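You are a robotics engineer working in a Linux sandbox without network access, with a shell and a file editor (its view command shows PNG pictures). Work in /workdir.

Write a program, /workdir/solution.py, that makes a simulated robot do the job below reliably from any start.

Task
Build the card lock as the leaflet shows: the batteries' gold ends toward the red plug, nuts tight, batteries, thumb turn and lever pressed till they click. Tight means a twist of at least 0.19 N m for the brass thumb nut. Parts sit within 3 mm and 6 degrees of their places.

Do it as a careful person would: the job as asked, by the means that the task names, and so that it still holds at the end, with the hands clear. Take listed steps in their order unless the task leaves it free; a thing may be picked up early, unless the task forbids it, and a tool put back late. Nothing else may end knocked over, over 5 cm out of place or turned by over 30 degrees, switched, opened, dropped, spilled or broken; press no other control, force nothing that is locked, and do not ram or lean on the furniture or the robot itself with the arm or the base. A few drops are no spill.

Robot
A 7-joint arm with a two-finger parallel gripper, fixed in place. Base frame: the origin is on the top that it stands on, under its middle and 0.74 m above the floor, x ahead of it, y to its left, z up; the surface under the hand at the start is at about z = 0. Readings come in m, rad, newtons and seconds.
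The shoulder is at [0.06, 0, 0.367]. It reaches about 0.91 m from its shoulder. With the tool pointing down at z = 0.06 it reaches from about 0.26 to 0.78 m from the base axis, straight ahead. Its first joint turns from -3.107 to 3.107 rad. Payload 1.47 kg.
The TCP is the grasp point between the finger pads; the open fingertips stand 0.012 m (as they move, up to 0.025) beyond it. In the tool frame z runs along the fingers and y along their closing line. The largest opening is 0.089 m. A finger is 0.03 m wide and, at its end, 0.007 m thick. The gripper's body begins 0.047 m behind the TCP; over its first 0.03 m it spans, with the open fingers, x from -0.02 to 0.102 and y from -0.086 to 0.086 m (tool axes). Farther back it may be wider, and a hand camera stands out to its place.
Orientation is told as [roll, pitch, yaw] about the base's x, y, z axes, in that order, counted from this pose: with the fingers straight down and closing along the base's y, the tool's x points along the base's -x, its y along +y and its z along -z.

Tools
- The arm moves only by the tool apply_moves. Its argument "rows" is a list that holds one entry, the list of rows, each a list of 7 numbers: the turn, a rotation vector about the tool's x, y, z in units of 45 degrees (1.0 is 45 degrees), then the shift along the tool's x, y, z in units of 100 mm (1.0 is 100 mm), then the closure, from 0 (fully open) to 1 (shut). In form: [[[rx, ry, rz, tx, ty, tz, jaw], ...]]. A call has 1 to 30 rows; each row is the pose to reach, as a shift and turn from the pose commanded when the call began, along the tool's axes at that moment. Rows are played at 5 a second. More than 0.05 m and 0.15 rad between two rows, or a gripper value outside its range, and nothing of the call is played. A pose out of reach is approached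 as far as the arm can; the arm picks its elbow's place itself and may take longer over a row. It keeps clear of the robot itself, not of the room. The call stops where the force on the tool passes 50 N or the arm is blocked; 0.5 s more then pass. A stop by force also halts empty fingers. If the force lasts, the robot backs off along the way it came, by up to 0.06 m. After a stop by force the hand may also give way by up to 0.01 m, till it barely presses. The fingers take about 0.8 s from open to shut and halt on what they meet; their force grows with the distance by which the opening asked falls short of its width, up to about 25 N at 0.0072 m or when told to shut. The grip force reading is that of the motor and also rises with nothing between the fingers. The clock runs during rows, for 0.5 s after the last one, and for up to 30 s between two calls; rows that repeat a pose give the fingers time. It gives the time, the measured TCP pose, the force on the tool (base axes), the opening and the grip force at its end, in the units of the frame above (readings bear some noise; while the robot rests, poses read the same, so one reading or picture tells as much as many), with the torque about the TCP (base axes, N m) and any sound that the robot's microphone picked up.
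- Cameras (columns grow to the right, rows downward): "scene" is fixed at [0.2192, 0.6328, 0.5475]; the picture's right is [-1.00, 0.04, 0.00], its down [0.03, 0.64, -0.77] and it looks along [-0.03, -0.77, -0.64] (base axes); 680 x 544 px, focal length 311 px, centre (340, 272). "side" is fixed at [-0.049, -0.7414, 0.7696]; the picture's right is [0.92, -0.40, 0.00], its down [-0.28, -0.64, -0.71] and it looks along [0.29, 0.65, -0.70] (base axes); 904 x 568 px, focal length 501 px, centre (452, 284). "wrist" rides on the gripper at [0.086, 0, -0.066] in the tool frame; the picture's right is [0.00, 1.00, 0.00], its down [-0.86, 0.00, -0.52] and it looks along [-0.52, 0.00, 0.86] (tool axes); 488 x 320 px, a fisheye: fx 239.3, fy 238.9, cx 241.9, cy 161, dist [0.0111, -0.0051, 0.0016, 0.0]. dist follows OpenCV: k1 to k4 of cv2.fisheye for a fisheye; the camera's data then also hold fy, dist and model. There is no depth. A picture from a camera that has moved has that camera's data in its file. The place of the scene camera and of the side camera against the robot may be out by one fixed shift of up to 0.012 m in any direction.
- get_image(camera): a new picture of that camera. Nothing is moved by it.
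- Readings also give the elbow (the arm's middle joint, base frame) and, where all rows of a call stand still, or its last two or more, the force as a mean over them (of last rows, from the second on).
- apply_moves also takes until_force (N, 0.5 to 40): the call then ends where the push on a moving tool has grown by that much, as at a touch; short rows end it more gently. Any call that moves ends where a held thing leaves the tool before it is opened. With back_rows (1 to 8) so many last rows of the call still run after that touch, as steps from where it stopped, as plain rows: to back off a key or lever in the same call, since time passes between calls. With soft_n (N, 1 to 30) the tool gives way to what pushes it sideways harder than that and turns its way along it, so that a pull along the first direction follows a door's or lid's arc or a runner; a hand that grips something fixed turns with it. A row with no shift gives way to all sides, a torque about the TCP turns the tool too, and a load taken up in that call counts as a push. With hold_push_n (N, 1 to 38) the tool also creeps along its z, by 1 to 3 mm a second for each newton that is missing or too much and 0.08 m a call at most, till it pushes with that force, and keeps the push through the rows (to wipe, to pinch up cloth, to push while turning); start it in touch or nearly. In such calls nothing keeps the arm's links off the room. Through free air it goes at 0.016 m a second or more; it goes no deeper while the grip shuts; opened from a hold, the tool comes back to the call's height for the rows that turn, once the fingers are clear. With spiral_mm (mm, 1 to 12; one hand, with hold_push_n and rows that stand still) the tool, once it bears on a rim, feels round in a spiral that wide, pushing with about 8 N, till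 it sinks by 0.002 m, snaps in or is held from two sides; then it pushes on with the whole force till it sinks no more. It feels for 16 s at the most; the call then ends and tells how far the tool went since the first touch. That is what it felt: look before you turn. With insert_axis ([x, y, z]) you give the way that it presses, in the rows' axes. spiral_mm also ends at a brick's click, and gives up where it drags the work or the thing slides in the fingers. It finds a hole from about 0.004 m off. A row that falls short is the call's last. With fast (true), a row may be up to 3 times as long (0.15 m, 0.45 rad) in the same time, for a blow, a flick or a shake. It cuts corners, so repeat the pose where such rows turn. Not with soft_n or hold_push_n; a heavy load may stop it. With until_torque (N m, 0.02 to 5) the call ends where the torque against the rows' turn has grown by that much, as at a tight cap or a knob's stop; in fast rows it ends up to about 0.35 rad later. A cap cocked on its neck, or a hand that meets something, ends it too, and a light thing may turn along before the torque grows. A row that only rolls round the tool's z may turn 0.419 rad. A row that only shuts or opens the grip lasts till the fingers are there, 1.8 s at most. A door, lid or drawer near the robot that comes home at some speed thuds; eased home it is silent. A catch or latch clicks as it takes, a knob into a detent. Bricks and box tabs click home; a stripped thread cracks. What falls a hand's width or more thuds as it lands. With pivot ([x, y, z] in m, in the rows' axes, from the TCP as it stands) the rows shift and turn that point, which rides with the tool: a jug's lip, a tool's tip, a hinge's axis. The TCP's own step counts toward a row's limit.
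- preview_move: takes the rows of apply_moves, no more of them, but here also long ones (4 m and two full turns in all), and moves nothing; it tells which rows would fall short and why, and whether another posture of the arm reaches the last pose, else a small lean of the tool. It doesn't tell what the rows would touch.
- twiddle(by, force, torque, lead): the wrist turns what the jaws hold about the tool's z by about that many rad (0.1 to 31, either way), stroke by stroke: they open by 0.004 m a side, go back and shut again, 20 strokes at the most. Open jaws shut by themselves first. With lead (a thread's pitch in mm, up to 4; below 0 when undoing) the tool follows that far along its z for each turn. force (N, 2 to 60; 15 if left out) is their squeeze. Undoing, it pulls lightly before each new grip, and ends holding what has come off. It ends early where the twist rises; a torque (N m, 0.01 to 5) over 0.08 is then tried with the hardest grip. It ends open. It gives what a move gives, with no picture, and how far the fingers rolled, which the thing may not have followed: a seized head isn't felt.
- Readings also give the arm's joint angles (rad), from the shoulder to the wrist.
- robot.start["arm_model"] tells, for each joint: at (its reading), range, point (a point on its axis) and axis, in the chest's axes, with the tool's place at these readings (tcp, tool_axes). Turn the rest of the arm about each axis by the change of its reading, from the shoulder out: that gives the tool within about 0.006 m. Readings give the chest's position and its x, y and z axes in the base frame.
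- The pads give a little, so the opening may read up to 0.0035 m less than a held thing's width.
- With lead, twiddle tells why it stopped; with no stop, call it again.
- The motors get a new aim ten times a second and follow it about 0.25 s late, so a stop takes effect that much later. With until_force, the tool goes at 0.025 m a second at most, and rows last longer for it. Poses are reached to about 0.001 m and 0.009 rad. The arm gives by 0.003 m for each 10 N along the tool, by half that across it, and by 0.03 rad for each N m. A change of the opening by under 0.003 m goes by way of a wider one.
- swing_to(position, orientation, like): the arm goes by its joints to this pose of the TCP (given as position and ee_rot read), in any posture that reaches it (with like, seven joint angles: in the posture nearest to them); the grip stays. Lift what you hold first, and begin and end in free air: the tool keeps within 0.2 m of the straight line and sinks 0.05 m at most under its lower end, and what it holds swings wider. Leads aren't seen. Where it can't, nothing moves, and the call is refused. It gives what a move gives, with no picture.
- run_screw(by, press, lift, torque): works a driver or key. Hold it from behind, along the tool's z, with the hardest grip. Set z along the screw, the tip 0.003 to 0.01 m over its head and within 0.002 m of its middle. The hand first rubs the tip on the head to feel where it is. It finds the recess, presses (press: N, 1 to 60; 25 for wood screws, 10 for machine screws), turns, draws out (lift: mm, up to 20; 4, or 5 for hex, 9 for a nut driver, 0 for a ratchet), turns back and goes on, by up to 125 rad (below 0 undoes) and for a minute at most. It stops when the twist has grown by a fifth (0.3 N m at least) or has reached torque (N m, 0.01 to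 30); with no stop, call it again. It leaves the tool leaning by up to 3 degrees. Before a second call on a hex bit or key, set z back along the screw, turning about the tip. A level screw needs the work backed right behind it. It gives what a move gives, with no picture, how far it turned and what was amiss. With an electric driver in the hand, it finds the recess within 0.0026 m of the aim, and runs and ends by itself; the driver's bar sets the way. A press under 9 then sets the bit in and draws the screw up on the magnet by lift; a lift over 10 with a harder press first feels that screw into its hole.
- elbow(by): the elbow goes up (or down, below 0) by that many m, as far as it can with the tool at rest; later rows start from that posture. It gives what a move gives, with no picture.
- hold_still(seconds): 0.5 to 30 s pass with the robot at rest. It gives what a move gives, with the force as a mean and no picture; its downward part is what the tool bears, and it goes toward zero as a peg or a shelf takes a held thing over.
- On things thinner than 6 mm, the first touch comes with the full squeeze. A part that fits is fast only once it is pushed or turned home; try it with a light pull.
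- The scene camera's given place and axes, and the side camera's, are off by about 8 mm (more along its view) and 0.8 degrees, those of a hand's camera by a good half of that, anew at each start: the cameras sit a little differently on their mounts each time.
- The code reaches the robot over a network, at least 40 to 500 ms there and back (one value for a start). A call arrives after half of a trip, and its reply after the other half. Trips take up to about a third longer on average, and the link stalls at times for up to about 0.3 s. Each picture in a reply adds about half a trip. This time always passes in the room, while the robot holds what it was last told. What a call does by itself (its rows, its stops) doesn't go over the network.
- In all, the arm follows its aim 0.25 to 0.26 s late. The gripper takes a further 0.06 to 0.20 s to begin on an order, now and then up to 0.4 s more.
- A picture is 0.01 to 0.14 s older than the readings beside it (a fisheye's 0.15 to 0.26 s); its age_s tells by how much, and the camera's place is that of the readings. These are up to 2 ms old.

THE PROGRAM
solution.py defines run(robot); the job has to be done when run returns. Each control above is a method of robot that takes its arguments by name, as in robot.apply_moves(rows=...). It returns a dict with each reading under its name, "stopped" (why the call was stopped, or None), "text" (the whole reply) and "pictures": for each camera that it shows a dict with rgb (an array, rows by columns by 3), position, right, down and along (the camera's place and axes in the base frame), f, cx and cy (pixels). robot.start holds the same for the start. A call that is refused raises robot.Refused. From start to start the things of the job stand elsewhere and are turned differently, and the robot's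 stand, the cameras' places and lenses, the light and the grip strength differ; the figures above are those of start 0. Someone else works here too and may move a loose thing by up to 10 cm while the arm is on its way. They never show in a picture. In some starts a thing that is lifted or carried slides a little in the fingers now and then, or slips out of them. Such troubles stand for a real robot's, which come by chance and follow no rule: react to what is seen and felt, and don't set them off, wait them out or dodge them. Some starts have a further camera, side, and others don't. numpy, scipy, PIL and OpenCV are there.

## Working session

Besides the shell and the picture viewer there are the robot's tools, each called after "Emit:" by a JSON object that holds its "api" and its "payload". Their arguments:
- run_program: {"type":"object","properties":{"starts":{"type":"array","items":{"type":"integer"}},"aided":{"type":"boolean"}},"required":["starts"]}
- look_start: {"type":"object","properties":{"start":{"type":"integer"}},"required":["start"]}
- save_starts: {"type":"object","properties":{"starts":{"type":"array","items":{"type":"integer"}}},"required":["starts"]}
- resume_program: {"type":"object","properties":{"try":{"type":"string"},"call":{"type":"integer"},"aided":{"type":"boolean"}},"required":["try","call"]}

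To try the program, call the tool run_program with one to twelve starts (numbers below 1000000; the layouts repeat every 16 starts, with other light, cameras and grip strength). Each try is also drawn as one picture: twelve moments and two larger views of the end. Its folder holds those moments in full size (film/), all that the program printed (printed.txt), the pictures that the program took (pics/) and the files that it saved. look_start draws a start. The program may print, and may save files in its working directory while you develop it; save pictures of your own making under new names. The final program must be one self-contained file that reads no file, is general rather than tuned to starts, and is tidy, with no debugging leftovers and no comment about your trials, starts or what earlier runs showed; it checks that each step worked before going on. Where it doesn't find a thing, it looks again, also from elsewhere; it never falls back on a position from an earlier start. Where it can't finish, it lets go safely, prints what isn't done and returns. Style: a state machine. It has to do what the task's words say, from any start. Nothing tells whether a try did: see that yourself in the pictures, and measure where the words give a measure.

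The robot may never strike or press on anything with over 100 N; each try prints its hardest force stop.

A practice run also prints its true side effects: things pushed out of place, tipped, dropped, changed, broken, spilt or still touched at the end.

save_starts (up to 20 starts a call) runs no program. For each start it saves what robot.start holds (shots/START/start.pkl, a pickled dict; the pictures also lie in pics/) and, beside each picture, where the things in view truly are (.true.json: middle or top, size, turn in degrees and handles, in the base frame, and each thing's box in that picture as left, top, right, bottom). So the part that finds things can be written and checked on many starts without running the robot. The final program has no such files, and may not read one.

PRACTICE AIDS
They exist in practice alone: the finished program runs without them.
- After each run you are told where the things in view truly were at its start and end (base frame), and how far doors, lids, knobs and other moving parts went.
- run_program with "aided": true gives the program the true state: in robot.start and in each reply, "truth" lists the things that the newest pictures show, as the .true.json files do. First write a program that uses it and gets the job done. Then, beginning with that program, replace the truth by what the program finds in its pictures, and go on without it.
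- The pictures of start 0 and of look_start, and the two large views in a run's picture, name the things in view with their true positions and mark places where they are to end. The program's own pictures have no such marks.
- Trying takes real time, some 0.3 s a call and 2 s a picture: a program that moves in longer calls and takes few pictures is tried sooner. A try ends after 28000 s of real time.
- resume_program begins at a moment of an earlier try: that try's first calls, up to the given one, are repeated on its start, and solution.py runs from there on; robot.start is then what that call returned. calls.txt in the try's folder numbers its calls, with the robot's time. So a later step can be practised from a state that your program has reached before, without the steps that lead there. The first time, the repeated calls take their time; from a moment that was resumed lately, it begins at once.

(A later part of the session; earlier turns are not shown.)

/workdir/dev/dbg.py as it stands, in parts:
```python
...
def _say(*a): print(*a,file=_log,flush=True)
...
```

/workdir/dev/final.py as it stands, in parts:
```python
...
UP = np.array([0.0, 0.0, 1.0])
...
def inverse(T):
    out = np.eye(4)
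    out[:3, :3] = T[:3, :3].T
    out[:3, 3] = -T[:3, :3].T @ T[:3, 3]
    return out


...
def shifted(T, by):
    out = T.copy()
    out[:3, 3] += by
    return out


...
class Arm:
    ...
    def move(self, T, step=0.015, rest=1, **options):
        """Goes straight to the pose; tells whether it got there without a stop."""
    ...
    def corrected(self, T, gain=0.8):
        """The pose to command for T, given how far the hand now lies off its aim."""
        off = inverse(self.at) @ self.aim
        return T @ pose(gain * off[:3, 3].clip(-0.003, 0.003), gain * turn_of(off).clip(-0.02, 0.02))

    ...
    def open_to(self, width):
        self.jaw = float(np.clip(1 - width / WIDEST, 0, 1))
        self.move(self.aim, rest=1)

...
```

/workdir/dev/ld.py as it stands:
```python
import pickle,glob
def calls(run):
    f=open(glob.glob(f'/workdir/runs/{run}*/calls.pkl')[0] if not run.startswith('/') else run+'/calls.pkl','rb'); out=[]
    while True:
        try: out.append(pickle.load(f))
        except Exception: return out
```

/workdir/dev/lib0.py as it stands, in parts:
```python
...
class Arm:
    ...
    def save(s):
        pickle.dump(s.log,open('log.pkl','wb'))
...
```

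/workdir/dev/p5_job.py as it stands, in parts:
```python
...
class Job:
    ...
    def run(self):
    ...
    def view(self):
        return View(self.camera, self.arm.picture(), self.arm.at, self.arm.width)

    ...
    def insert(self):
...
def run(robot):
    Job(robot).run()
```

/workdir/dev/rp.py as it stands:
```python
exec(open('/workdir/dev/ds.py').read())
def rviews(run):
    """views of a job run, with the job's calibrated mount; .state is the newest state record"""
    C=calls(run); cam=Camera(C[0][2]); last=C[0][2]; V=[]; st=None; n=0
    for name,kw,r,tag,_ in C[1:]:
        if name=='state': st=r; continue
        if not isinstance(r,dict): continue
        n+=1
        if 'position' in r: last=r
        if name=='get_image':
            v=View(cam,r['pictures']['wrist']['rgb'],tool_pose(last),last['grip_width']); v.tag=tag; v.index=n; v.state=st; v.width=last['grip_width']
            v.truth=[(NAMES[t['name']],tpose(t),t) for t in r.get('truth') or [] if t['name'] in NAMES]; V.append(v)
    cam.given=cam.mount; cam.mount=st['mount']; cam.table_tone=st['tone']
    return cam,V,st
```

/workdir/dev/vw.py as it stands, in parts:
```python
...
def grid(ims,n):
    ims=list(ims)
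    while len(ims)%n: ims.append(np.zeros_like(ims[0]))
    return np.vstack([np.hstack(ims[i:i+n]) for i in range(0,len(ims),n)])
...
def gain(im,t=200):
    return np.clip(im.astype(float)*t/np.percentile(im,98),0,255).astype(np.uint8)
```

Emit:
{"api": "run_program", "payload": {"starts": [55,53,48,50], "aided": true}}

```text
start 55: the program ran to its end; ended at 491 s after 341 calls; force stops 0; side effects: none; picture: runs/014_start55/film.png
truly, at the start (base frame, m): square spindle middle [0.236, -0.46, 0.027], turned -90.0 degrees; brass cam middle [0.294, -0.563, 0.006], turned 25.0 degrees; motor unit middle [0.162, -0.543, 0.009], turned -13.0 degrees; reader board middle [0.471, 0.183, 0.007], turned -163.0 degrees; battery holder middle [0.221, 0.315, 0.009], turned 97.0 degrees; lock cover middle [0.397, -0.238, 0.014], turned 95.0 degrees; blue battery middle [0.44, 0.112, 0.007], turned 158.0 degrees; blue battery middle [0.407, -0.036, 0.007], turned 130.0 degrees; blue battery middle [0.172, -0.006, 0.007], turned 58.0 degrees; blue battery middle [0.399, -0.006, 0.007], turned 1.0 degrees; brass thumb nut middle [0.533, 0.077, 0.007], turned 61.0 degrees; brass thumb nut middle [0.329, -0.665, 0.007], turned 18.0 degrees; thumb turn middle [0.127, -0.615, 0.014], turned 137.0 degrees; lever handle middle [0.115, -0.292, 0.02], turned 178.0 degrees; leaflet middle [0.572, -0.278, 0.133], turned -94.0 degrees
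truly, at the end (base frame, m): square spindle middle [0.275, -0.3, 0.07], turned 90.0 degrees; brass cam middle [0.275, -0.3, 0.064], turned -179.0 degrees; motor unit middle [0.275, -0.251, 0.056], turned -90.0 degrees; reader board middle [0.277, -0.207, 0.059], turned -90.0 degrees; battery holder middle [0.276, -0.126, 0.056], turned -90.0 degrees; lock cover middle [0.397, -0.238, 0.014], turned 95.0 degrees; blue battery middle [0.262, -0.098, 0.058], turned -90.0 degrees; blue battery middle [0.292, -0.099, 0.058], turned -90.0 degrees; blue battery middle [0.172, -0.006, 0.007], turned 58.0 degrees; blue battery middle [0.262, -0.153, 0.058], turned -90.0 degrees; brass thumb nut middle [0.533, 0.077, 0.007], turned 61.0 degrees; brass thumb nut middle [0.329, -0.665, 0.007], turned 18.0 degrees; thumb turn middle [0.127, -0.615, 0.014], turned 137.0 degrees; lever handle middle [0.115, -0.292, 0.02], turned 178.0 degrees
setback: no grasp for the battery
setback: no grasp for the battery
setback: no grasp for the battery
setback: no grasp for the battery
setback: no grasp for the battery
setback: no grasp for the battery
setback: no grasp for the battery
setback: no grasp for the battery

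start 53: the program ran to its end; ended at 310 s after 169 calls; force stops 0; side effects: kl cell0 is still touched; picture: runs/014_start53/film.png
truly, at the start (base frame, m): square spindle middle [0.236, -0.36, 0.027], turned -90.0 degrees; brass cam middle [0.504, -0.398, 0.006], turned 23.0 degrees; motor unit middle [0.088, -0.524, 0.009], turned -66.0 degrees; reader board middle [0.507, 0.335, 0.007], turned 168.0 degrees; battery holder middle [0.238, 0.31, 0.009], turned 96.0 degrees; lock cover middle [0.407, -0.137, 0.014], turned 81.0 degrees; blue battery middle [0.243, 0.144, 0.007], turned -22.0 degrees; blue battery middle [0.151, 0.237, 0.007], turned 137.0 degrees; blue battery middle [0.465, 0.225, 0.007], turned -124.0 degrees; blue battery middle [0.162, -0.129, 0.007], turned 29.0 degrees; brass thumb nut middle [0.425, 0.096, 0.007], turned 128.0 degrees; brass thumb nut middle [0.348, -0.615, 0.007], turned -97.0 degrees; thumb turn middle [0.099, -0.261, 0.014], turned -66.0 degrees; lever handle middle [0.219, -0.444, 0.02], turned -74.0 degrees; leaflet middle [0.587, -0.069, 0.133], turned -90.0 degrees
truly, at the end (base frame, m): square spindle middle [0.276, -0.2, 0.07], turned -179.0 degrees; brass cam middle [0.276, -0.2, 0.064], turned 1.0 degrees; motor unit middle [0.275, -0.151, 0.056], turned -89.0 degrees; reader board middle [0.276, -0.108, 0.059], turned -90.0 degrees; battery holder middle [0.276, -0.025, 0.056], turned -90.0 degrees; lock cover middle [0.407, -0.137, 0.014], turned 81.0 degrees; blue battery middle [0.382, 0.08, 0.115], turned -41.0 degrees; blue battery middle [0.151, 0.237, 0.007], turned 137.0 degrees; blue battery middle [0.465, 0.225, 0.007], turned -124.0 degrees; blue battery middle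 [0.162, -0.129, 0.007], turned 29.0 degrees; brass thumb nut middle [0.425, 0.096, 0.007], turned 128.0 degrees; brass thumb nut middle [0.348, -0.615, 0.007], turned -97.0 degrees; thumb turn middle [0.099, -0.261, 0.014], turned -66.0 degrees; lever handle middle [0.219, -0.444, 0.02], turned -74.0 degrees; leaflet middle [0.587, -0.069, 0.133], turned -90.0 degrees
setback: swing_to was refused: it found no way there; nothing moved

start 48: the program ran to its end; ended at 252 s after 157 calls; force stops 0; side effects: kl cell2 is still touched; picture: runs/014_start48/film.png
truly, at the start (base frame, m): square spindle middle [0.236, -0.31, 0.027], turned -90.0 degrees; brass cam middle [0.211, -0.373, 0.006], turned 2.0 degrees; motor unit middle [0.146, -0.501, 0.009], turned -99.0 degrees; reader board middle [0.28, 0.424, 0.007], turned 78.0 degrees; battery holder middle [0.198, 0.288, 0.009], turned 173.0 degrees; lock cover middle [0.419, -0.046, 0.014], turned -93.0 degrees; blue battery middle [0.479, 0.322, 0.007], turned 132.0 degrees; blue battery middle [0.44, 0.17, 0.007], turned -67.0 degrees; blue battery middle [0.084, 0.323, 0.007], turned -54.0 degrees; blue battery middle [0.187, 0.188, 0.007], turned 134.0 degrees; brass thumb nut middle [0.328, 0.155, 0.007], turned 45.0 degrees; brass thumb nut middle [0.152, -0.114, 0.007], turned -12.0 degrees; thumb turn middle [0.224, -0.471, 0.014], turned -150.0 degrees; lever handle middle [0.4, -0.387, 0.02], turned -128.0 degrees; leaflet middle [0.598, -0.005, 0.133], turned -90.0 degrees
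truly, at the end (base frame, m): square spindle middle [0.276, -0.15, 0.07], turned 180.0 degrees; brass cam middle [0.276, -0.151, 0.064], turned 88.0 degrees; motor unit middle [0.275, -0.101, 0.056], turned -90.0 degrees; reader board middle [0.276, -0.057, 0.059], turned -90.0 degrees; battery holder middle [0.277, 0.025, 0.056], turned -90.0 degrees; lock cover middle [0.419, -0.046, 0.014], turned -93.0 degrees; blue battery middle [0.479, 0.322, 0.007], turned 132.0 degrees; blue battery middle [0.44, 0.17, 0.007], turned -67.0 degrees; blue battery middle [0.083, 0.323, 0.067], turned -54.0 degrees; blue battery middle [0.187, 0.188, 0.007], turned 134.0 degrees; brass thumb nut middle [0.328, 0.155, 0.007], turned 45.0 degrees; brass thumb nut middle [0.152, -0.114, 0.007], turned -12.0 degrees; thumb turn middle [0.224, -0.471, 0.014], turned -150.0 degrees; lever handle middle [0.4, -0.387, 0.02], turned -128.0 degrees
setback: no clear way

start 50: the program ran to its end; ended at 2337 s after 1233 calls; force stops 0; side effects: none; picture: runs/014_start50/film.png
truly, at the start (base frame, m): square spindle middle [0.186, -0.46, 0.027], turned -90.0 degrees; brass cam middle [0.168, -0.547, 0.006], turned 172.0 degrees; motor unit middle [0.104, -0.462, 0.009], turned 103.0 degrees; reader board middle [0.069, 0.245, 0.007], turned 142.0 degrees; battery holder middle [0.179, 0.079, 0.009], turned -92.0 degrees; lock cover middle [0.383, -0.198, 0.014], turned -92.0 degrees; blue battery middle [0.226, 0.112, 0.007], turned 125.0 degrees; blue battery middle [0.372, 0.003, 0.007], turned -157.0 degrees; blue battery middle [0.151, -0.058, 0.007], turned -126.0 degrees; blue battery middle [0.436, 0.107, 0.007], turned -61.0 degrees;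 brass thumb nut middle [0.222, 0.257, 0.007], turned -37.0 degrees; brass thumb nut middle [0.363, -0.5, 0.007], turned -143.0 degrees; thumb turn middle [0.133, -0.361, 0.014], turned 74.0 degrees; lever handle middle [0.47, -0.57, 0.02], turned -100.0 degrees; leaflet middle [0.538, -0.215, 0.133], turned -90.0 degrees
truly, at the end (base frame, m): square spindle middle [0.186, -0.46, 0.027], turned -90.0 degrees; brass cam middle [0.168, -0.547, 0.006], turned 172.0 degrees; motor unit middle [0.034, -0.443, 0.009], turned 108.0 degrees; reader board middle [0.069, 0.245, 0.007], turned 142.0 degrees; battery holder middle [0.179, 0.079, 0.009], turned -92.0 degrees; lock cover middle [0.383, -0.198, 0.014], turned -92.0 degrees; blue battery middle [0.226, 0.112, 0.007], turned 125.0 degrees; blue battery middle [0.372, 0.003, 0.007], turned -157.0 degrees; blue battery middle [0.151, -0.058, 0.007], turned -126.0 degrees; blue battery middle [0.436, 0.107, 0.007], turned -61.0 degrees; brass thumb nut middle [0.222, 0.257, 0.007], turned -37.0 degrees; brass thumb nut middle [0.363, -0.5, 0.007], turned -143.0 degrees; thumb turn middle [0.133, -0.361, 0.014], turned 74.0 degrees; lever handle middle [0.47, -0.57, 0.02], turned -100.0 degrees
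setback: swing_to was refused: it found no way there; nothing moved
setback: swing_to was refused: it found no way there; nothing moved
setback: no motor unit was found
setback: no motor unit was found
setback: swing_to was refused: it found no way there; nothing moved
setback: swing_to was refused: it found no way there; nothing moved
setback: no motor unit was found
setback: no motor unit was found
```

```bash
cd /workdir && grep -v "survey" runs/014_start55/log.txt | cut -c1-200 | grep -A40 "insert battery$" | head -52; for s in 53 48 50; do echo == $s; grep -B3 -m2 SETBACK runs/014_start$s/log.txt | cut -c1-200; done
```

```text
#244 insert battery
    #245 t361 z97.9 F[-2.  1.  1.] w14.1 d[ 0.3 -0.9 18. ] r[ 0. -2.  3.]  
    #246 t363 z94.3 F[-0.  0. -0.] w14.1 d[ 0.4  0.4 14.4] r[-0. -2. -7.]  
    #247 t364 z93.6 F[-0. -0. -1.] w14.1 d[ 0.7  0.5 13.7] r[-0. -2. -7.] TOUCH 
#248 release battery
    #249 t365 z93.6 F[ 0.  0. -0.] w22.0 d[ 0.7  0.6 13.7] r[-0. -2. -7.]  
    #250 t366 z143.3 F[1. 0. 0.] w22.0  
    #252 t368 z143.2 F[ 0. -1.  0.] w0.0  
    #253 t369 z117.9 F[0. 0. 0.] w0.0  
    #254 t373 z94.5 F[-0. -0.  0.] w0.0 TOUCH 
    #255 t377 z89.1 F[-1.  0.  3.] w0.0 TOUCH {'heard': 'snap'}
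    #256 t378 z137.7 F[-0. -0. -0.] w0.0  
    #257 t380 z137.6 F[ 1. -1.  0.] w60.5  
#258 choose battery
#259 approach battery
#266 take battery
#269 bring battery
#273 insert battery
    #274 t403 z97.5 F[ 0.  0. -0.] w14.0 d[-0.1 -0.7 18.1] r[ 2.  2. -2.]  
    #275 t405 z93.4 F[-0. -0. -0.] w14.0 d[ 0.2  0.2 14. ] r[-3. -5.  7.]  
    #276 t407 z84.7 F[-0. -0.  0.] w14.0 d[0.2 0.4 5.3] r[-2. -0.  2.] TOUCH 
#277 release battery
    #278 t408 z84.6 F[ 0.  0. -1.] w21.9 d[0.2 0.4 5.2] r[-2. -0.  2.]  
    #279 t410 z135.0 F[-1.  0.  0.] w21.9  
    #281 t411 z134.9 F[ 0.  0. -0.] w0.0  
    #282 t412 z118.8 F[-1.  1.  0.] w0.0  
    #283 t417 z93.6 F[-0.  0.  1.] w0.0 TOUCH 
    #284 t421 z88.8 F[-1. -0.  2.] w0.0 TOUCH {'heard': 'snap'}
    #285 t422 z138.1 F[-1.  0. -0.] w0.0  
    #286 t424 z138.0 F[-0. -0.  0.] w60.3  
#287 choose battery
#288 approach battery
#291 choose battery
#292 approach battery
#299 take battery
#302 bring battery
#306 insert battery
    #307 t447 z97.6 F[ 0. -0.  1.] w14.1 d[ 0.5 -0.2 18.5] r[ 1.  1. -0.]  
    #308 t449 z93.0 F[ 0.  0. -1.] w14.1 d[-0.5  0.3 13.9] r[ 1.  1. -0.]  
    #309 t451 z84.6 F[ 0. -1. -0.] w14.1 d[-0.4  0.1  5.5] r[-0.  0. -0.] TOUCH 
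#310 release battery
    #311 t452 z85.0 F[-1.  0. -0.] w22.1 d[-0.4  0.3  5.9] r[ 0.  1. -0.]  
    #312 t454 z135.5 F[-0.  0.  0.] w22.1  
    #314 t456 z135.3 F[-0. -1.  0.] w0.0  
    #315 t457 z118.3 F[-0.  0.  1.] w0.0  
    #316 t461 z93.1 F[ 1. -0.  1.] w0.0 TOUCH 
    #317 t465 z89.2 F[0. 0. 4.] w0.0 TOUCH {'heard': 'snap'}
    #318 t466 z137.2 F[ 0. -1. -0.] w0.0  
    #319 t468 z137.0 F[-0. -0.  0.] w60.1  
#320 choose battery
  SETBACK no grasp for the battery
#320 recover battery
== 53
#157 approach battery
#164 take battery
#167 bring battery
  SETBACK swing_to was refused: it found no way there; nothing moved
== 48
#147 approach battery
#154 take battery
#157 bring battery
  SETBACK no clear way
== 50
#154 survey motor unit
#157 survey motor unit
#159 survey motor unit
  SETBACK swing_to was refused: it found no way there; nothing moved
--
#292 survey motor unit
#294 survey motor unit
#296 survey motor unit
  SETBACK swing_to was refused: it found no way there; nothing moved
```

```bash
cd /workdir/dev
ls ../runs/014_start55/snap | grep ^320; echo "014_start55 320 choose" > resume.txt; cat > exp.py <<'E'
job.todo.pop(0); job.setbacks=6
job.run()
E
```

```text
320_choose.pkl
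320_recover.pkl
320_survey.pkl
```

Emit:
{"api": "resume_program", "payload": {"try": "014_start55", "call": 320, "aided": true}}

```text
start 55: the program ran to its end; ended at 721 s after 52 calls; force stops 0; side effects: none; picture: runs/015_start55/film.png
truly, at the start (base frame, m): square spindle middle [0.236, -0.46, 0.027], turned -90.0 degrees; brass cam middle [0.294, -0.563, 0.006], turned 25.0 degrees; motor unit middle [0.162, -0.543, 0.009], turned -13.0 degrees; reader board middle [0.471, 0.183, 0.007], turned -163.0 degrees; battery holder middle [0.221, 0.315, 0.009], turned 97.0 degrees; lock cover middle [0.397, -0.238, 0.014], turned 95.0 degrees; blue battery middle [0.44, 0.112, 0.007], turned 158.0 degrees; blue battery middle [0.407, -0.036, 0.007], turned 130.0 degrees; blue battery middle [0.172, -0.006, 0.007], turned 58.0 degrees; blue battery middle [0.399, -0.006, 0.007], turned 1.0 degrees; brass thumb nut middle [0.533, 0.077, 0.007], turned 61.0 degrees; brass thumb nut middle [0.329, -0.665, 0.007], turned 18.0 degrees; thumb turn middle [0.127, -0.615, 0.014], turned 137.0 degrees; lever handle middle [0.115, -0.292, 0.02], turned 178.0 degrees; leaflet middle [0.572, -0.278, 0.133], turned -94.0 degrees
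truly, at the end (base frame, m): square spindle middle [0.275, -0.3, 0.07], turned 90.0 degrees; brass cam middle [0.275, -0.3, 0.064], turned -179.0 degrees; motor unit middle [0.275, -0.251, 0.056], turned -90.0 degrees; reader board middle [0.277, -0.207, 0.059], turned -90.0 degrees; battery holder middle [0.276, -0.126, 0.056], turned -90.0 degrees; lock cover middle [0.275, -0.199, 0.061], turned -90.0 degrees; blue battery middle [0.261, -0.099, 0.058], turned -90.0 degrees; blue battery middle [0.291, -0.098, 0.058], turned -90.0 degrees; blue battery middle [0.172, -0.006, 0.007], turned 58.0 degrees; blue battery middle [0.261, -0.153, 0.058], turned -90.0 degrees; brass thumb nut middle [0.276, -0.057, 0.081], turned 73.0 degrees; brass thumb nut middle [0.329, -0.665, 0.007], turned 18.0 degrees; thumb turn middle [0.127, -0.615, 0.014], turned 137.0 degrees; lever handle middle [0.115, -0.292, 0.02], turned 178.0 degrees; leaflet middle [0.572, -0.278, 0.133], turned -94.0 degrees
setback: no grasp for the nut
setback: no grasp for the nut
```

```bash
cd /workdir && grep -v "survey" runs/015_start55/log.txt | cut -c1-420 | head -52; cd dev; python3 -c "
from ld import *
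C=calls('015_start55')
for c in C:
    if c[0]=='twiddle': print(c[1],c[2]['stopped'],c[2]['time'],{k:v for k,v in c[2].items() if k not in ('truth','pictures','text','chest axes','elbow','chest position')}); print(c[2]['text'][-500:])
"
```

```text
#321 choose cover
#322 approach cover
#329 take cover
#332 bring cover
#337 insert cover
    #338 t492 z127.9 F[ 0.  0. -3.] w60.0 d[ 0.3 -0.4 51.4] r[-2. -0.  3.]  
    #339 t494 z124.9 F[ 0. -0. -3.] w60.0 d[ 0.4 -0.2 48.4] r[-2.  0. -6.]  
    #340 t499 z95.3 F[-1.  1. -2.] w60.0 d[-0.4 -0.1 18.8] r[-2. -2. -6.] TOUCH 
    #341 t503 z74.7 F[ 1. -1. -3.] w60.0 d[ 2.3 -0.3 -1.8] r[-3. -5.  6.] stopped in row 6: it sank and bears again, or is held from two sides; the commanded pose is now the measured one {'the tool went since the first touch': [-0.0007, -0.0021, -0.0205]}
#342 release cover
    #343 t505 z74.8 F[-0.  0.  0.] w68.8 d[ 2.4 -0.  -1.7] r[-3. -5.  6.]  
    #344 t506 z124.5 F[-0. -0.  0.] w68.8  
#345 choose nut
#346 approach nut
#353 take nut
#356 bring nut
#359 insert nut
    #360 t534 z124.4 F[-0. -0.  1.] w24.4 d[-0.2  0.2 21.6] r[-3. -1. -0.]  
    #361 t535 z119.5 F[-1. -1.  0.] w24.4 d[-0.4  0.  16.7] r[-3. -1. -0.]  
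    #362 t537 z118.2 F[ 0.  1. -0.] w24.4 d[ 0.4 -0.1 15.4] r[-3. -1. -0.] TOUCH 
#363 release nut
    #364 t606 z112.5 F[ 0.  1. -0.] w37.8 d[-0.7 -1.5  9.7] r[ -1. -11. 860.]  {'fingers rolled': 21.118, 'strokes': 7}
    #365 t665 z110.3 F[ 0. -0.  0.] w37.5 d[-0.1 -1.4  7.5] r[-14. -10. 684.]  {'fingers rolled': 15.882, 'strokes': 6}
    #366 t715 z108.9 F[-0.  0. -0.] w35.6 d[ 0.6 -0.9  6.1] r[    3.   -13. -2278.] the twist at the wrist rose to the torque asked for {'fingers rolled': 7.121, 'strokes': 6}
    #367 t716 z108.8 F[ 2. -0.  0.] w32.6 d[ 0.6 -0.9  6. ] r[    3.   -13. -2278.]  
    #368 t718 z158.8 F[0. 1. 0.] w32.6  
#369 choose nut
  SETBACK no grasp for the nut
#369 recover nut
#372 choose nut
  SETBACK no grasp for the nut
{'by': 31.0, 'force': 15.0, 'torque': 0.25, 'lead': 1.0} None 605.6 {'stopped': None, 'time': 605.6, 'position': [0.276, -0.0572, 0.1125], 'ee_rot': [0.0, -0.011, 0.066], 'ft_force': [0.1, 0.6, -0.3], 'mean force': [-0.23, -0.01, -0.03], 'wrist_torque': [-0.02, -0.01, 0.02], 'grip_width': 0.0378, 'grip_force': 0.0, 'joint angles': [-0.565, -0.29, 0.464, 3.107, 0.438, 0.312, 2.539], 'fingers rolled': 21.118, 'strokes': 7}
time: 605.6
position: [0.276, -0.0572, 0.1125]
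ee_rot: [0.0, -0.011, 0.066]
ft_force: [0.1, 0.6, -0.3]
mean force: [-0.23, -0.01, -0.03]
wrist_torque: [-0.02, -0.01, 0.02]
grip_width: 0.0378
grip_force: 0.0
joint angles: [-0.565, -0.29, 0.464, 3.107, 0.438, 0.312, 2.539]
elbow: [0.0393, 0.0419, 0.6599]
chest position: [-0.0001, 0.0001, 0.3669]
chest axes: [[1.0, 0.0, 0.0], [0.0, 1.0, 0.0], [0.0, 0.0, 1.0]]
fingers rolled: 21.118
strokes: 7
{'by': 31.0, 'force': 15.0, 'torque': 0.25, 'lead': 1.0} None 664.9 {'stopped': None, 'time': 664.9, 'position': [0.2766, -0.0569, 0.1103], 'ee_rot': [-0.012, -0.012, -0.11], 'ft_force': [0.0, -0.1, 0.2], 'mean force': [0.0, 0.0, 0.02], 'wrist_torque': [0.07, 0.02, 0.0], 'grip_width': 0.0375, 'grip_force': 0.1, 'joint angles': [-0.668, -0.284, 0.618, 3.101, 0.527, 0.302, 2.677], 'fingers rolled': 15.882, 'strokes': 6}
time: 664.9
position: [0.2766, -0.0569, 0.1103]
ee_rot: [-0.012, -0.012, -0.11]
ft_force: [0.0, -0.1, 0.2]
mean force: [0.0, 0.0, 0.02]
wrist_torque: [0.07, 0.02, 0.0]
grip_width: 0.0375
grip_force: 0.1
joint angles: [-0.668, -0.284, 0.618, 3.101, 0.527, 0.302, 2.677]
elbow: [0.0462, 0.052, 0.6553]
chest position: [-0.0001, 0.0001, 0.3669]
chest axes: [[1.0, 0.0, 0.0], [0.0, 1.0, 0.0], [0.0, 0.0, 1.0]]
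fingers rolled: 15.882
strokes: 6
{'by': 31.0, 'force': 15.0, 'torque': 0.25, 'lead': 1.0} the twist at the wrist rose to the torque asked for 714.9 {'stopped': 'the twist at the wrist rose to the torque asked for', 'time': 714.9, 'position': [0.2765, -0.0567, 0.1089], 'ee_rot': [0.01, 0.003, -3.072], 'ft_force': [-0.1, 0.0, -0.1], 'mean force': [0.26, 0.09, 0.17], 'wrist_torque': [0.02, -0.02, 0.02], 'grip_width': 0.0356, 'grip_force': 0.1, 'joint angles': [-0.187, -0.25, -0.108, 3.115, -0.136, 0.269, -0.23], 'fingers rolled': 7.121, 'strokes': 6}
 714.9
position: [0.2765, -0.0567, 0.1089]
ee_rot: [0.01, 0.003, -3.072]
ft_force: [-0.1, 0.0, -0.1]
mean force: [0.26, 0.09, 0.17]
wrist_torque: [0.02, -0.02, 0.02]
grip_width: 0.0356
grip_force: 0.1
joint angles: [-0.187, -0.25, -0.108, 3.115, -0.136, 0.269, -0.23]
elbow: [0.0401, -0.0024, 0.6653]
chest position: [-0.0001, 0.0001, 0.3669]
chest axes: [[1.0, 0.0, 0.0], [0.0, 1.0, 0.0], [0.0, 0.0, 1.0]]
fingers rolled: 7.121
strokes: 6
stopped: the twist at the wrist rose to the torque asked for
```

```bash
cd /workdir/dev
head -3 ../runs/015_start55/calls.txt; tail -3 ../runs/015_start55/calls.txt; python3 -c "
from ld import *
C=calls('015_start55')
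for c in C:
    if c[0]=='twiddle' or (c[3] and c[3][0] in ('insert',) and c[0]=='get_image'): print(c[0],[(t['centre'],t['yaw'],t['tilt'],t['foot_top_z']) for t in c[2]['truth'] if ('nut' in t['name'] or 'cover' in t['name']) and t['centre'][2]>.05])
"; echo "015_start55 369 choose" > resume.txt; cat > exp.py <<'E'
job.todo.pop(0); job.setbacks=6
job.run()
E
```

```text
1 1.0 s apply_moves
2 1.8 s apply_moves
3 2.9 s swing_to
370 719.3 s apply_moves
371 720.9 s apply_moves
372 721.0 s get_image
get_image [([0.275, -0.199, 0.061], -90.0, 0, [0.047, 0.074])]
get_image [([0.275, -0.199, 0.061], -90.0, 0, [0.047, 0.074]), ([0.277, -0.056, 0.097], 45.0, 1, [0.089, 0.104])]
twiddle [([0.275, -0.199, 0.061], -90.0, 0, [0.047, 0.074]), ([0.276, -0.057, 0.084], -81.0, 0, [0.077, 0.091])]
twiddle [([0.275, -0.199, 0.061], -90.0, 0, [0.047, 0.074]), ([0.276, -0.057, 0.082], 106.0, 0, [0.075, 0.089])]
twiddle [([0.275, -0.199, 0.061], -90.0, 0, [0.047, 0.074]), ([0.276, -0.057, 0.081], 73.0, 0, [0.074, 0.088])]
```

Emit:
{"api": "resume_program", "payload": {"try": "015_start55", "call": 369, "aided": true}}

```text
start 55: the program ran to its end; ended at 808 s after 62 calls; force stops 0; side effects: none; picture: runs/016_start55/film.png
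truly, at the start (base frame, m): square spindle middle [0.236, -0.46, 0.027], turned -90.0 degrees; brass cam middle [0.294, -0.563, 0.006], turned 25.0 degrees; motor unit middle [0.162, -0.543, 0.009], turned -13.0 degrees; reader board middle [0.471, 0.183, 0.007], turned -163.0 degrees; battery holder middle [0.221, 0.315, 0.009], turned 97.0 degrees; lock cover middle [0.397, -0.238, 0.014], turned 95.0 degrees; blue battery middle [0.44, 0.112, 0.007], turned 158.0 degrees; blue battery middle [0.407, -0.036, 0.007], turned 130.0 degrees; blue battery middle [0.172, -0.006, 0.007], turned 58.0 degrees; blue battery middle [0.399, -0.006, 0.007], turned 1.0 degrees; brass thumb nut middle [0.533, 0.077, 0.007], turned 61.0 degrees; brass thumb nut middle [0.329, -0.665, 0.007], turned 18.0 degrees; thumb turn middle [0.127, -0.615, 0.014], turned 137.0 degrees; lever handle middle [0.115, -0.292, 0.02], turned 178.0 degrees; leaflet middle [0.572, -0.278, 0.133], turned -94.0 degrees
truly, at the end (base frame, m): square spindle middle [0.276, -0.3, 0.07], turned 90.0 degrees; brass cam middle [0.275, -0.3, 0.064], turned -180.0 degrees; motor unit middle [0.275, -0.251, 0.056], turned -90.0 degrees; reader board middle [0.277, -0.207, 0.059], turned -90.0 degrees; battery holder middle [0.276, -0.126, 0.056], turned -90.0 degrees; lock cover middle [0.275, -0.199, 0.061], turned -90.0 degrees; blue battery middle [0.261, -0.099, 0.058], turned -90.0 degrees; blue battery middle [0.291, -0.098, 0.058], turned -90.0 degrees; blue battery middle [0.172, -0.006, 0.007], turned 58.0 degrees; blue battery middle [0.261, -0.153, 0.058], turned -90.0 degrees; brass thumb nut middle [0.276, -0.057, 0.081], turned 73.0 degrees; brass thumb nut middle [0.329, -0.665,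 0.007], turned 18.0 degrees; thumb turn middle [0.275, -0.249, 0.088], turned 90.0 degrees; lever handle middle [0.326, -0.299, 0.094], turned -90.0 degrees; leaflet middle [0.572, -0.278, 0.133], turned -94.0 degrees
```

```bash
cd /workdir && grep -v "survey" runs/016_start55/log.txt | cut -c1-320 | head -52
```

```text
#370 choose thumb turn
#372 approach thumb turn
#379 take thumb turn
#382 bring thumb turn
#386 insert thumb turn
    #387 t740 z133.3 F[1. 0. 0.] w10.9 d[ 0.2 -0.5 18.1] r[-0. -2. -4.]  
    #388 t742 z129.6 F[ 0. -0. -0.] w10.9 d[ 0.3  0.1 14.4] r[-0. -2. -4.]  
    #389 t743 z129.2 F[ 0. -0.  0.] w10.9 d[ 0.4  0.2 14. ] r[-0. -2. -4.] TOUCH 
    #390 t746 z114.4 F[0. 1. 1.] w10.9 d[ 0.4  1.8 -0.8] r[ 3.  2. -4.] stopped in row 6: it sank and bears again, or is held from two sides; the commanded pose is now the measured one {'the tool went since the first touch': [0.0013, 0.0, -0.0146], 'heard': 'snap'}
#391 release thumb turn
    #392 t748 z114.3 F[-0.  0.  0.] w17.0 d[ 0.4  1.8 -0.9] r[ 3.  2. -4.]  {'heard': 'pop'}
    #393 t749 z164.8 F[-1.  1. -0.] w17.0  
    #395 t751 z164.6 F[-0.  1.  1.] w0.0  
    #396 t752 z154.8 F[-1. -1.  0.] w0.0  
    #397 t757 z126.5 F[-1.  0.  2.] w0.0 TOUCH {'heard': 'snap'}
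    #398 t760 z126.4 F[-0.  1.  3.] w0.0 TOUCH {'heard': 'pop'}
    #399 t762 z175.5 F[ 0.  0. -1.] w0.0  
    #400 t764 z175.4 F[ 0. -0.  1.] w59.9  
#401 choose lever
#402 approach lever
#409 take lever
#412 bring lever
#416 insert lever
    #417 t785 z144.4 F[ 0.  2. -1.] w16.1 d[-0.1 -0.1 24.2] r[ 4. -0. -4.]  
    #418 t786 z141.8 F[ 1.  0. -1.] w16.1 d[-0.5 -0.2 22.1] r[-9. -2.  7.]  
    #419 t788 z137.9 F[ 1.  0. -1.] w15.6 d[ 0.5  0.1 18.2] r[-9. -4.  5.] TOUCH 
    #420 t790 z119.4 F[-1.  0.  1.] w15.6 d[ 0.4  0.1 -0.8] r[ 4. -2.  5.] stopped in row 6: it sank and bears again, or is held from two sides; the commanded pose is now the measured one {'the tool went since the first touch': [-0.0006, 0.0003, -0.0002], 'heard': 'snap'}
#421 release lever
    #422 t792 z119.4 F[ 1.  0. -0.] w24.1 d[ 0.3  0.2 -0.6] r[-0.  2.  5.]  
    #423 t794 z169.5 F[ 1. -1.  0.] w24.1  
    #425 t795 z169.3 F[ 0. -0. -1.] w0.0  
    #426 t796 z168.2 F[0. 0. 0.] w0.0  
    #427 t802 z138.6 F[-1.  0.  1.] w0.0 TOUCH 
    #428 t805 z138.5 F[ 0. -0.  0.] w0.0 TOUCH 
    #429 t806 z188.1 F[0. 1. 0.] w0.0  
    #430 t808 z187.8 F[-0.  0.  0.] w60.1  
#431 choose 
```

```bash
cd /workdir/dev && echo "016_start55 386 insert" > resume.txt; cat > exp.py <<'E'
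a=job.arm; cur[0]='insert'
def tr(tag):
    r=robot.hold_still(seconds=0.6); t=[t for t in r['truth'] if t['name'] in('thumb turn','lock cover')]
    _say(tag,'meanF',r['mean force'],r.get('heard'),[(x['centre'],x['yaw'],x['tilt'],x['foot_top_z']) for x in t])
globals().update(locals())
T=job.target@inverse(job.held); T=shifted(T,np.array([0.0012,0,0]))
a.move(a.corrected(shifted(T,UP*0.017)),step=0.004); job.view(); tr('hover')
a.move(a.corrected(shifted(T,-UP*0.003)),step=0.0015,until_force=4.0); tr('touch')
for k in range(7):
    a.move(shifted(a.aim,-UP*0.001),step=0.001,rest=3)
tr('pressed')
for k in range(10):
    a.move(shifted(a.aim,UP*0.001),step=0.001,rest=3)
tr('pulled')
a.move(shifted(a.aim,-UP*0.012),step=0.001,until_force=20.0); tr('again')
a.open_to(0.02); tr('open')
a.move(shifted(a.aim,UP*0.04)); job.view(); tr('up')
E
```

```text
(no output)
```

Emit:
{"api": "resume_program", "payload": {"try": "016_start55", "call": 386, "aided": true}}

```text
start 55: the program ran to its end; ended at 783 s after 32 calls; force stops 0; side effects: none; picture: runs/017_start55/film.png
truly, at the start (base frame, m): square spindle middle [0.236, -0.46, 0.027], turned -90.0 degrees; brass cam middle [0.294, -0.563, 0.006], turned 25.0 degrees; motor unit middle [0.162, -0.543, 0.009], turned -13.0 degrees; reader board middle [0.471, 0.183, 0.007], turned -163.0 degrees; battery holder middle [0.221, 0.315, 0.009], turned 97.0 degrees; lock cover middle [0.397, -0.238, 0.014], turned 95.0 degrees; blue battery middle [0.44, 0.112, 0.007], turned 158.0 degrees; blue battery middle [0.407, -0.036, 0.007], turned 130.0 degrees; blue battery middle [0.172, -0.006, 0.007], turned 58.0 degrees; blue battery middle [0.399, -0.006, 0.007], turned 1.0 degrees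; brass thumb nut middle [0.533, 0.077, 0.007], turned 61.0 degrees; brass thumb nut middle [0.329, -0.665, 0.007], turned 18.0 degrees; thumb turn middle [0.127, -0.615, 0.014], turned 137.0 degrees; lever handle middle [0.115, -0.292, 0.02], turned 178.0 degrees; leaflet middle [0.572, -0.278, 0.133], turned -94.0 degrees
truly, at the end (base frame, m): square spindle middle [0.275, -0.3, 0.07], turned 90.0 degrees; lock cover middle [0.275, -0.199, 0.061], turned -90.0 degrees; blue battery middle [0.172, -0.006, 0.007], turned 58.0 degrees; brass thumb nut middle [0.276, -0.057, 0.081], turned 73.0 degrees; brass thumb nut middle [0.329, -0.665, 0.007], turned 18.0 degrees; thumb turn middle [0.275, -0.249, 0.088], turned 89.0 degrees; lever handle middle [0.115, -0.292, 0.02], turned 178.0 degrees; leaflet middle [0.572, -0.278, 0.133], turned -94.0 degrees
```

```bash
cd /workdir && cut -c1-260 runs/017_start55/log.txt | head -52
```

```text
    #388 t742 z132.3 F[ 0. -1. -0.] w10.5 d[-0.2  1.5 17.1] r[-0. -2. -4.]  
hover meanF [0.11, -0.11, 0.06] None [([0.275, -0.199, 0.061], -90.0, 0, [0.047, 0.074]), ([0.275, -0.249, 0.105], 89.0, 0, [0.091, 0.119])]
    #391 t746 z115.9 F[ 2. -1. -1.] w10.5 d[0.5 1.7 0.7] r[ 2. -2. -4.] TOUCH {'heard': 'snap'}
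touch meanF [0.78, -0.57, -0.71] None [([0.275, -0.199, 0.061], -90.0, 0, [0.047, 0.074]), ([0.275, -0.249, 0.089], 89.0, 0, [0.075, 0.103])]
    #393 t749 z115.8 F[-0.  0.  2.] w10.5 d[0.5 1.6 0.6] r[-0. -2. -4.]  
    #394 t750 z115.8 F[1. 1. 5.] w10.5 d[0.5 1.7 0.6] r[ 2. -2. -4.]  
    #395 t752 z115.7 F[-2.  3.  9.] w10.5 d[0.5 1.6 0.5] r[-0. -2. -4.]  
    #396 t753 z115.7 F[-1.  3. 10.] w10.5 d[0.5 1.7 0.5] r[ 2. -2. -4.]  
    #397 t755 z115.6 F[-5.  4. 15.] w10.5 d[0.5 1.6 0.4] r[-0. -2. -4.]  
    #398 t756 z115.6 F[-5.  5. 16.] w10.5 d[0.5 1.6 0.4] r[-0. -2. -4.]  
    #399 t758 z115.5 F[-5.  5. 19.] w10.5 d[0.5 1.6 0.3] r[-0. -2. -4.]  
pressed meanF [-4.93, 5.94, 19.71] None [([0.275, -0.199, 0.061], -90.0, 0, [0.047, 0.074]), ([0.275, -0.249, 0.088], 89.0, 0, [0.074, 0.102])]
    #401 t760 z115.5 F[-4.  5. 18.] w10.5 d[0.5 1.6 0.3] r[-0. -2. -4.]  
    #402 t762 z115.5 F[-4.  4. 14.] w10.5 d[0.4 1.6 0.3] r[-0. -2. -4.]  
    #403 t763 z115.5 F[-2.  3. 11.] w10.5 d[0.4 1.6 0.3] r[-0. -2. -4.]  
    #404 t765 z115.5 F[-0.  1.  8.] w10.5 d[0.4 1.6 0.3] r[-0. -2. -4.]  
    #405 t766 z115.5 F[0. 0. 4.] w10.5 d[0.5 1.7 0.3] r[ 2. -4. -4.]  
    #406 t767 z115.5 F[ 3. -1.  2.] w10.5 d[0.5 1.6 0.3] r[ 2. -4. -4.]  
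    #407 t769 z115.5 F[ 1. -0.  1.] w10.5 d[0.4 1.6 0.3] r[-0. -2. -4.]  
    #408 t770 z115.5 F[ 0. -1. -3.] w10.5 d[0.4 1.6 0.3] r[-0. -2. -4.]  
    #409 t772 z117.9 F[ 2. -2.  0.] w10.5 d[0.9 1.4 2.7] r[ 3. -5. -4.]  {'heard': 'pop'}
    #410 t773 z118.2 F[ 3. -2. -2.] w10.5 d[0.6 1.5 3. ] r[ 3. -5. -4.]  
pulled meanF [2.58, -1.93, -1.47] None [([0.275, -0.199, 0.061], -90.0, 0, [0.047, 0.074]), ([0.275, -0.249, 0.091], 89.0, 0, [0.077, 0.106])]
    #412 t777 z115.2 F[ 1. -2. -1.] w10.5 d[0.8 1.5 0. ] r[ 1. -4. -4.] TOUCH 
again meanF [0.51, -1.26, -0.43] None [([0.275, -0.199, 0.061], -90.0, 0, [0.047, 0.074]), ([0.275, -0.249, 0.088], 89.0, 0, [0.074, 0.102])]
    #414 t780 z115.0 F[-0.  1. -1.] w20.2 d[-0.1  0.7 -0.2] r[ 5.  3. -4.]  
open meanF [-0.29, 0.15, -0.16] None [([0.275, -0.199, 0.061], -90.0, 0, [0.047, 0.074]), ([0.275, -0.249, 0.088], 89.0, 0, [0.074, 0.102])]
    #416 t782 z155.6 F[ 0. -0.  0.] w20.2 d[-0.2  1.3 40.4] r[ 5.  5. -4.]  
up meanF [0.01, -0.07, -0.13] None [([0.275, -0.199, 0.061], -90.0, 0, [0.047, 0.074]), ([0.275, -0.249, 0.088], 89.0, 0, [0.074, 0.102])]
```

```bash
cd /workdir/dev && cat > t34.py <<'E'
exec(open('/workdir/dev/rp.py').read())
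C=[c for c in calls('016_start55') if c[0]!='state']
for c in C[1:]:
    r=c[2]
    if c[3][1]=='thumb turn' and c[3][0] in('insert','release') or c[3][1]=='lever' and c[0]=='get_image':
        print(c[0],r.get('position'),r.get('heard'),[(t['centre'],t['yaw'],t['tilt'],t['foot_top_z']) for t in r.get('truth') or [] if t['name']=='thumb turn'])
cam,V,st=rviews('016_start55') if 0 else (None,None,None)
E
python3 t34.py; python3 - <<'E'
import sys; sys.path.insert(0,'/workdir/dev')
from ld import *; from vw import *
ims=[]
for c in calls('016_start55'):
    if c[0]=='get_image' and c[3][0] in('insert','release','bring'):
        ims.append(gain(cv2.resize(c[2]['pictures']['wrist']['rgb'][60:320,94:394],None,fx=1.4,fy=1.4,interpolation=cv2.INTER_CUBIC),235))
save('a',grid(ims,4))
E
```

```text
Traceback (most recent call last):
  File "/workdir/dev/t34.py", line 5, in <module>
    if c[3][1]=='thumb turn' and c[3][0] in('insert','release') or c[3][1]=='lever' and c[0]=='get_image':
       ~~~~^^^
IndexError: string index out of range
```

View /workdir/v/a.png

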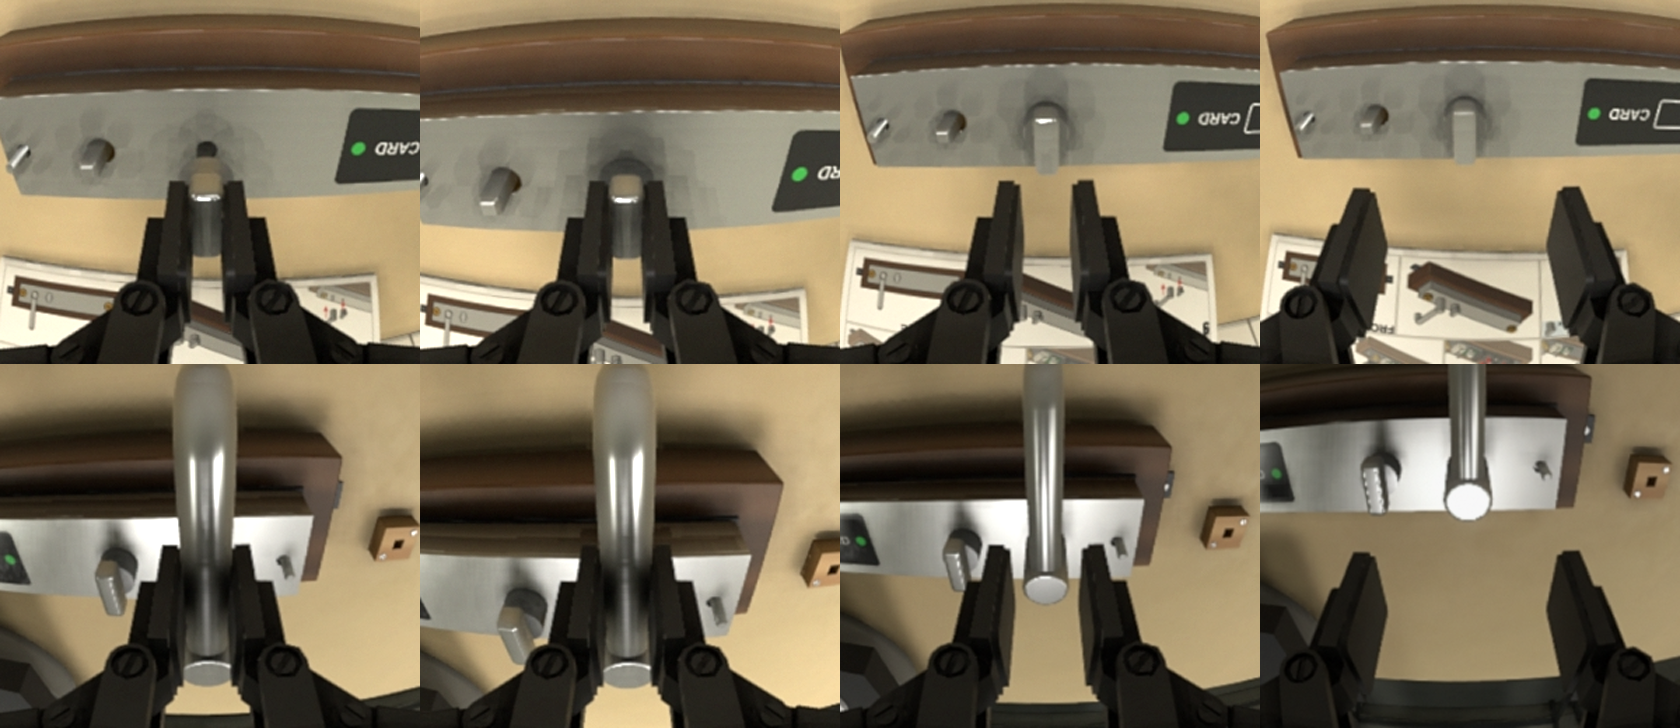

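```bash
cd /workdir/dev && cat > t34.py <<'E'
from ld import *
for run in ('016_start55','017_start55'):
  for c in [c for c in calls(run) if c[0]!='state'][1:]:
    r=c[2]
    if run[2]=='7' and not r.get('heard') and c[0]!='hold_still': continue
    if run[2]=='7' or (c[3] and c[3][1]=='thumb turn' and c[3][0] in('insert','release')):
        print(c[0][:5],r.get('position'),r.get('heard'),[(t['centre'],t['yaw'],t['tilt'],t['foot_top_z']) for t in r.get('truth') or [] if t['name']=='thumb turn'])
E
python3 t34.py; python3 -c "
import pickle
from ld import *
st=[c for c in calls('016_start55') if c[0]=='state'][-1][2]; print(st['base'].round(4))"
```

```text
apply [0.2751, -0.249, 0.1333] None [([0.274, -0.249, 0.106], 89.0, 0, [0.092, 0.12])]
apply [0.2757, -0.2491, 0.1296] None [([0.274, -0.249, 0.102], 89.0, 0, [0.088, 0.117])]
apply [0.2758, -0.2492, 0.1292] None [([0.274, -0.249, 0.102], 89.0, 0, [0.088, 0.116])]
apply [0.2772, -0.2494, 0.1144] snap [([0.275, -0.249, 0.088], 89.0, 0, [0.074, 0.102])]
get_i None None [([0.275, -0.249, 0.088], 89.0, 0, [0.074, 0.102])]
apply [0.2772, -0.2494, 0.1143] pop [([0.276, -0.25, 0.088], 90.0, 0, [0.074, 0.102])]
apply [0.2774, -0.2498, 0.1648] None [([0.276, -0.25, 0.088], 90.0, 0, [0.074, 0.102])]
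get_i None None [([0.276, -0.25, 0.088], 90.0, 0, [0.074, 0.102])]
apply [0.2774, -0.2498, 0.1646] None [([0.276, -0.25, 0.088], 90.0, 0, [0.074, 0.102])]
apply [0.2751, -0.2495, 0.1548] None [([0.276, -0.25, 0.088], 90.0, 0, [0.074, 0.102])]
apply [0.2752, -0.2489, 0.1265] snap [([0.275, -0.249, 0.088], 90.0, 0, [0.074, 0.102])]
apply [0.2754, -0.2493, 0.1264] pop [([0.275, -0.249, 0.088], 90.0, 0, [0.074, 0.102])]
apply [0.2755, -0.2486, 0.1755] None [([0.275, -0.249, 0.088], 90.0, 0, [0.074, 0.102])]
apply [0.2755, -0.2486, 0.1754] None [([0.275, -0.249, 0.088], 90.0, 0, [0.074, 0.102])]
get_i None None [([0.275, -0.249, 0.088], 90.0, 0, [0.074, 0.102])]
hold_ [0.275, -0.2492, 0.1392] None [([0.274, -0.249, 0.112], 90.0, 0, [0.098, 0.126])]
hold_ [0.2771, -0.2487, 0.1323] None [([0.275, -0.249, 0.105], 89.0, 0, [0.091, 0.119])]
apply [0.2772, -0.2494, 0.1159] snap [([0.275, -0.249, 0.089], 89.0, 0, [0.075, 0.103])]
hold_ [0.2772, -0.2495, 0.1159] None [([0.275, -0.249, 0.089], 89.0, 0, [0.075, 0.103])]
hold_ [0.2772, -0.2494, 0.1155] None [([0.275, -0.249, 0.088], 89.0, 0, [0.074, 0.102])]
apply [0.2768, -0.2496, 0.1179] pop [([0.275, -0.249, 0.091], 89.0, 0, [0.077, 0.105])]
hold_ [0.2769, -0.2493, 0.1184] None [([0.275, -0.249, 0.091], 89.0, 0, [0.077, 0.106])]
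hold_ [0.277, -0.2496, 0.1152] None [([0.275, -0.249, 0.088], 89.0, 0, [0.074, 0.102])]
hold_ [0.276, -0.2488, 0.115] None [([0.275, -0.249, 0.088], 89.0, 0, [0.074, 0.102])]
hold_ [0.2768, -0.2489, 0.1557] None [([0.275, -0.249, 0.088], 89.0, 0, [0.074, 0.102])]
[[-0.0083  1.      0.      0.2757]
 [-1.     -0.0083  0.     -0.1989]
 [ 0.      0.      1.      0.    ]
 [ 0.      0.      0.      1.    ]]
```

```bash
cd /workdir/dev && cat > exp.py <<'E'
a=job.arm; cur[0]='x'
def tr(tag):
    r=robot.hold_still(seconds=1.0); t=[t for t in r['truth'] if t['name'] in('thumb turn',)]
    _say(tag,f't{r["time"]:.0f} z{a.at[2,3]*1e3:.1f} meanF',r['mean force'],r.get('heard'),[(x['centre'],x['yaw'],x['tilt'],x['foot_top_z']) for x in t])
def pull():
    z=a.at[2,3]; fs=[]
    for k in range(10):
        r=None; a.move(shifted(a.aim,UP*0.0006),step=0.001,rest=4); fs.append((round(float(a.force[2]),1),round((a.at[2,3]-z)*1e3,1)))
        if a.at[2,3]-z>0.002: break
    _say('  pull',[(f,float(d)) for f,d in fs])
globals().update(locals())
T=job.target@inverse(job.held); T=shifted(T,np.array([0.0021,-0.0007,0]))
globals().update(locals())
def push(F):
    a.move(shifted(T,UP*0.008),step=0.004)
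    a.move(shifted(T,-UP*0.012),step=0.001,until_force=F); tr(f'push{F}')
globals().update(locals())
a.move(a.corrected(shifted(T,UP*0.017)),step=0.004); tr('hover')
push(3.0); a.open_to(0.02); tr('open'); a.open_to(0); tr('shut'); pull()
push(10.0); a.open_to(0.02); tr('open'); a.open_to(0); tr('shut'); pull()
push(25.0); a.open_to(0.02); tr('open'); a.open_to(0); tr('shut'); pull()
a.move(shifted(T,-UP*0.012),step=0.001,until_force=10.0); tr('short way'); pull()
push(1.5); pull()
E
```

```text
(no output)
```

Emit:
{"api": "resume_program", "payload": {"try": "016_start55", "call": 386, "aided": true}}

```text
start 55: the program ran to its end; ended at 824 s after 52 calls; force stops 0; side effects: kl turn is still touched; picture: runs/018_start55/film.png
truly, at the start (base frame, m): square spindle middle [0.236, -0.46, 0.027], turned -90.0 degrees; brass cam middle [0.294, -0.563, 0.006], turned 25.0 degrees; motor unit middle [0.162, -0.543, 0.009], turned -13.0 degrees; reader board middle [0.471, 0.183, 0.007], turned -163.0 degrees; battery holder middle [0.221, 0.315, 0.009], turned 97.0 degrees; lock cover middle [0.397, -0.238, 0.014], turned 95.0 degrees; blue battery middle [0.44, 0.112, 0.007], turned 158.0 degrees; blue battery middle [0.407, -0.036, 0.007], turned 130.0 degrees; blue battery middle [0.172, -0.006, 0.007], turned 58.0 degrees; blue battery middle [0.399, -0.006, 0.007], turned 1.0 degrees; brass thumb nut middle [0.533, 0.077, 0.007], turned 61.0 degrees; brass thumb nut middle [0.329, -0.665, 0.007], turned 18.0 degrees; thumb turn middle [0.127, -0.615, 0.014], turned 137.0 degrees; lever handle middle [0.115, -0.292, 0.02], turned 178.0 degrees; leaflet middle [0.572, -0.278, 0.133], turned -94.0 degrees
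truly, at the end (base frame, m): square spindle middle [0.275, -0.3, 0.07], turned 90.0 degrees; lock cover middle [0.275, -0.199, 0.061], turned -90.0 degrees; blue battery middle [0.172, -0.006, 0.007], turned 58.0 degrees; brass thumb nut middle [0.276, -0.057, 0.081], turned 73.0 degrees; brass thumb nut middle [0.329, -0.665, 0.007], turned 18.0 degrees; thumb turn middle [0.275, -0.251, 0.093], turned 90.0 degrees; lever handle middle [0.115, -0.292, 0.02], turned 178.0 degrees; leaflet middle [0.572, -0.278, 0.133], turned -94.0 degrees
```

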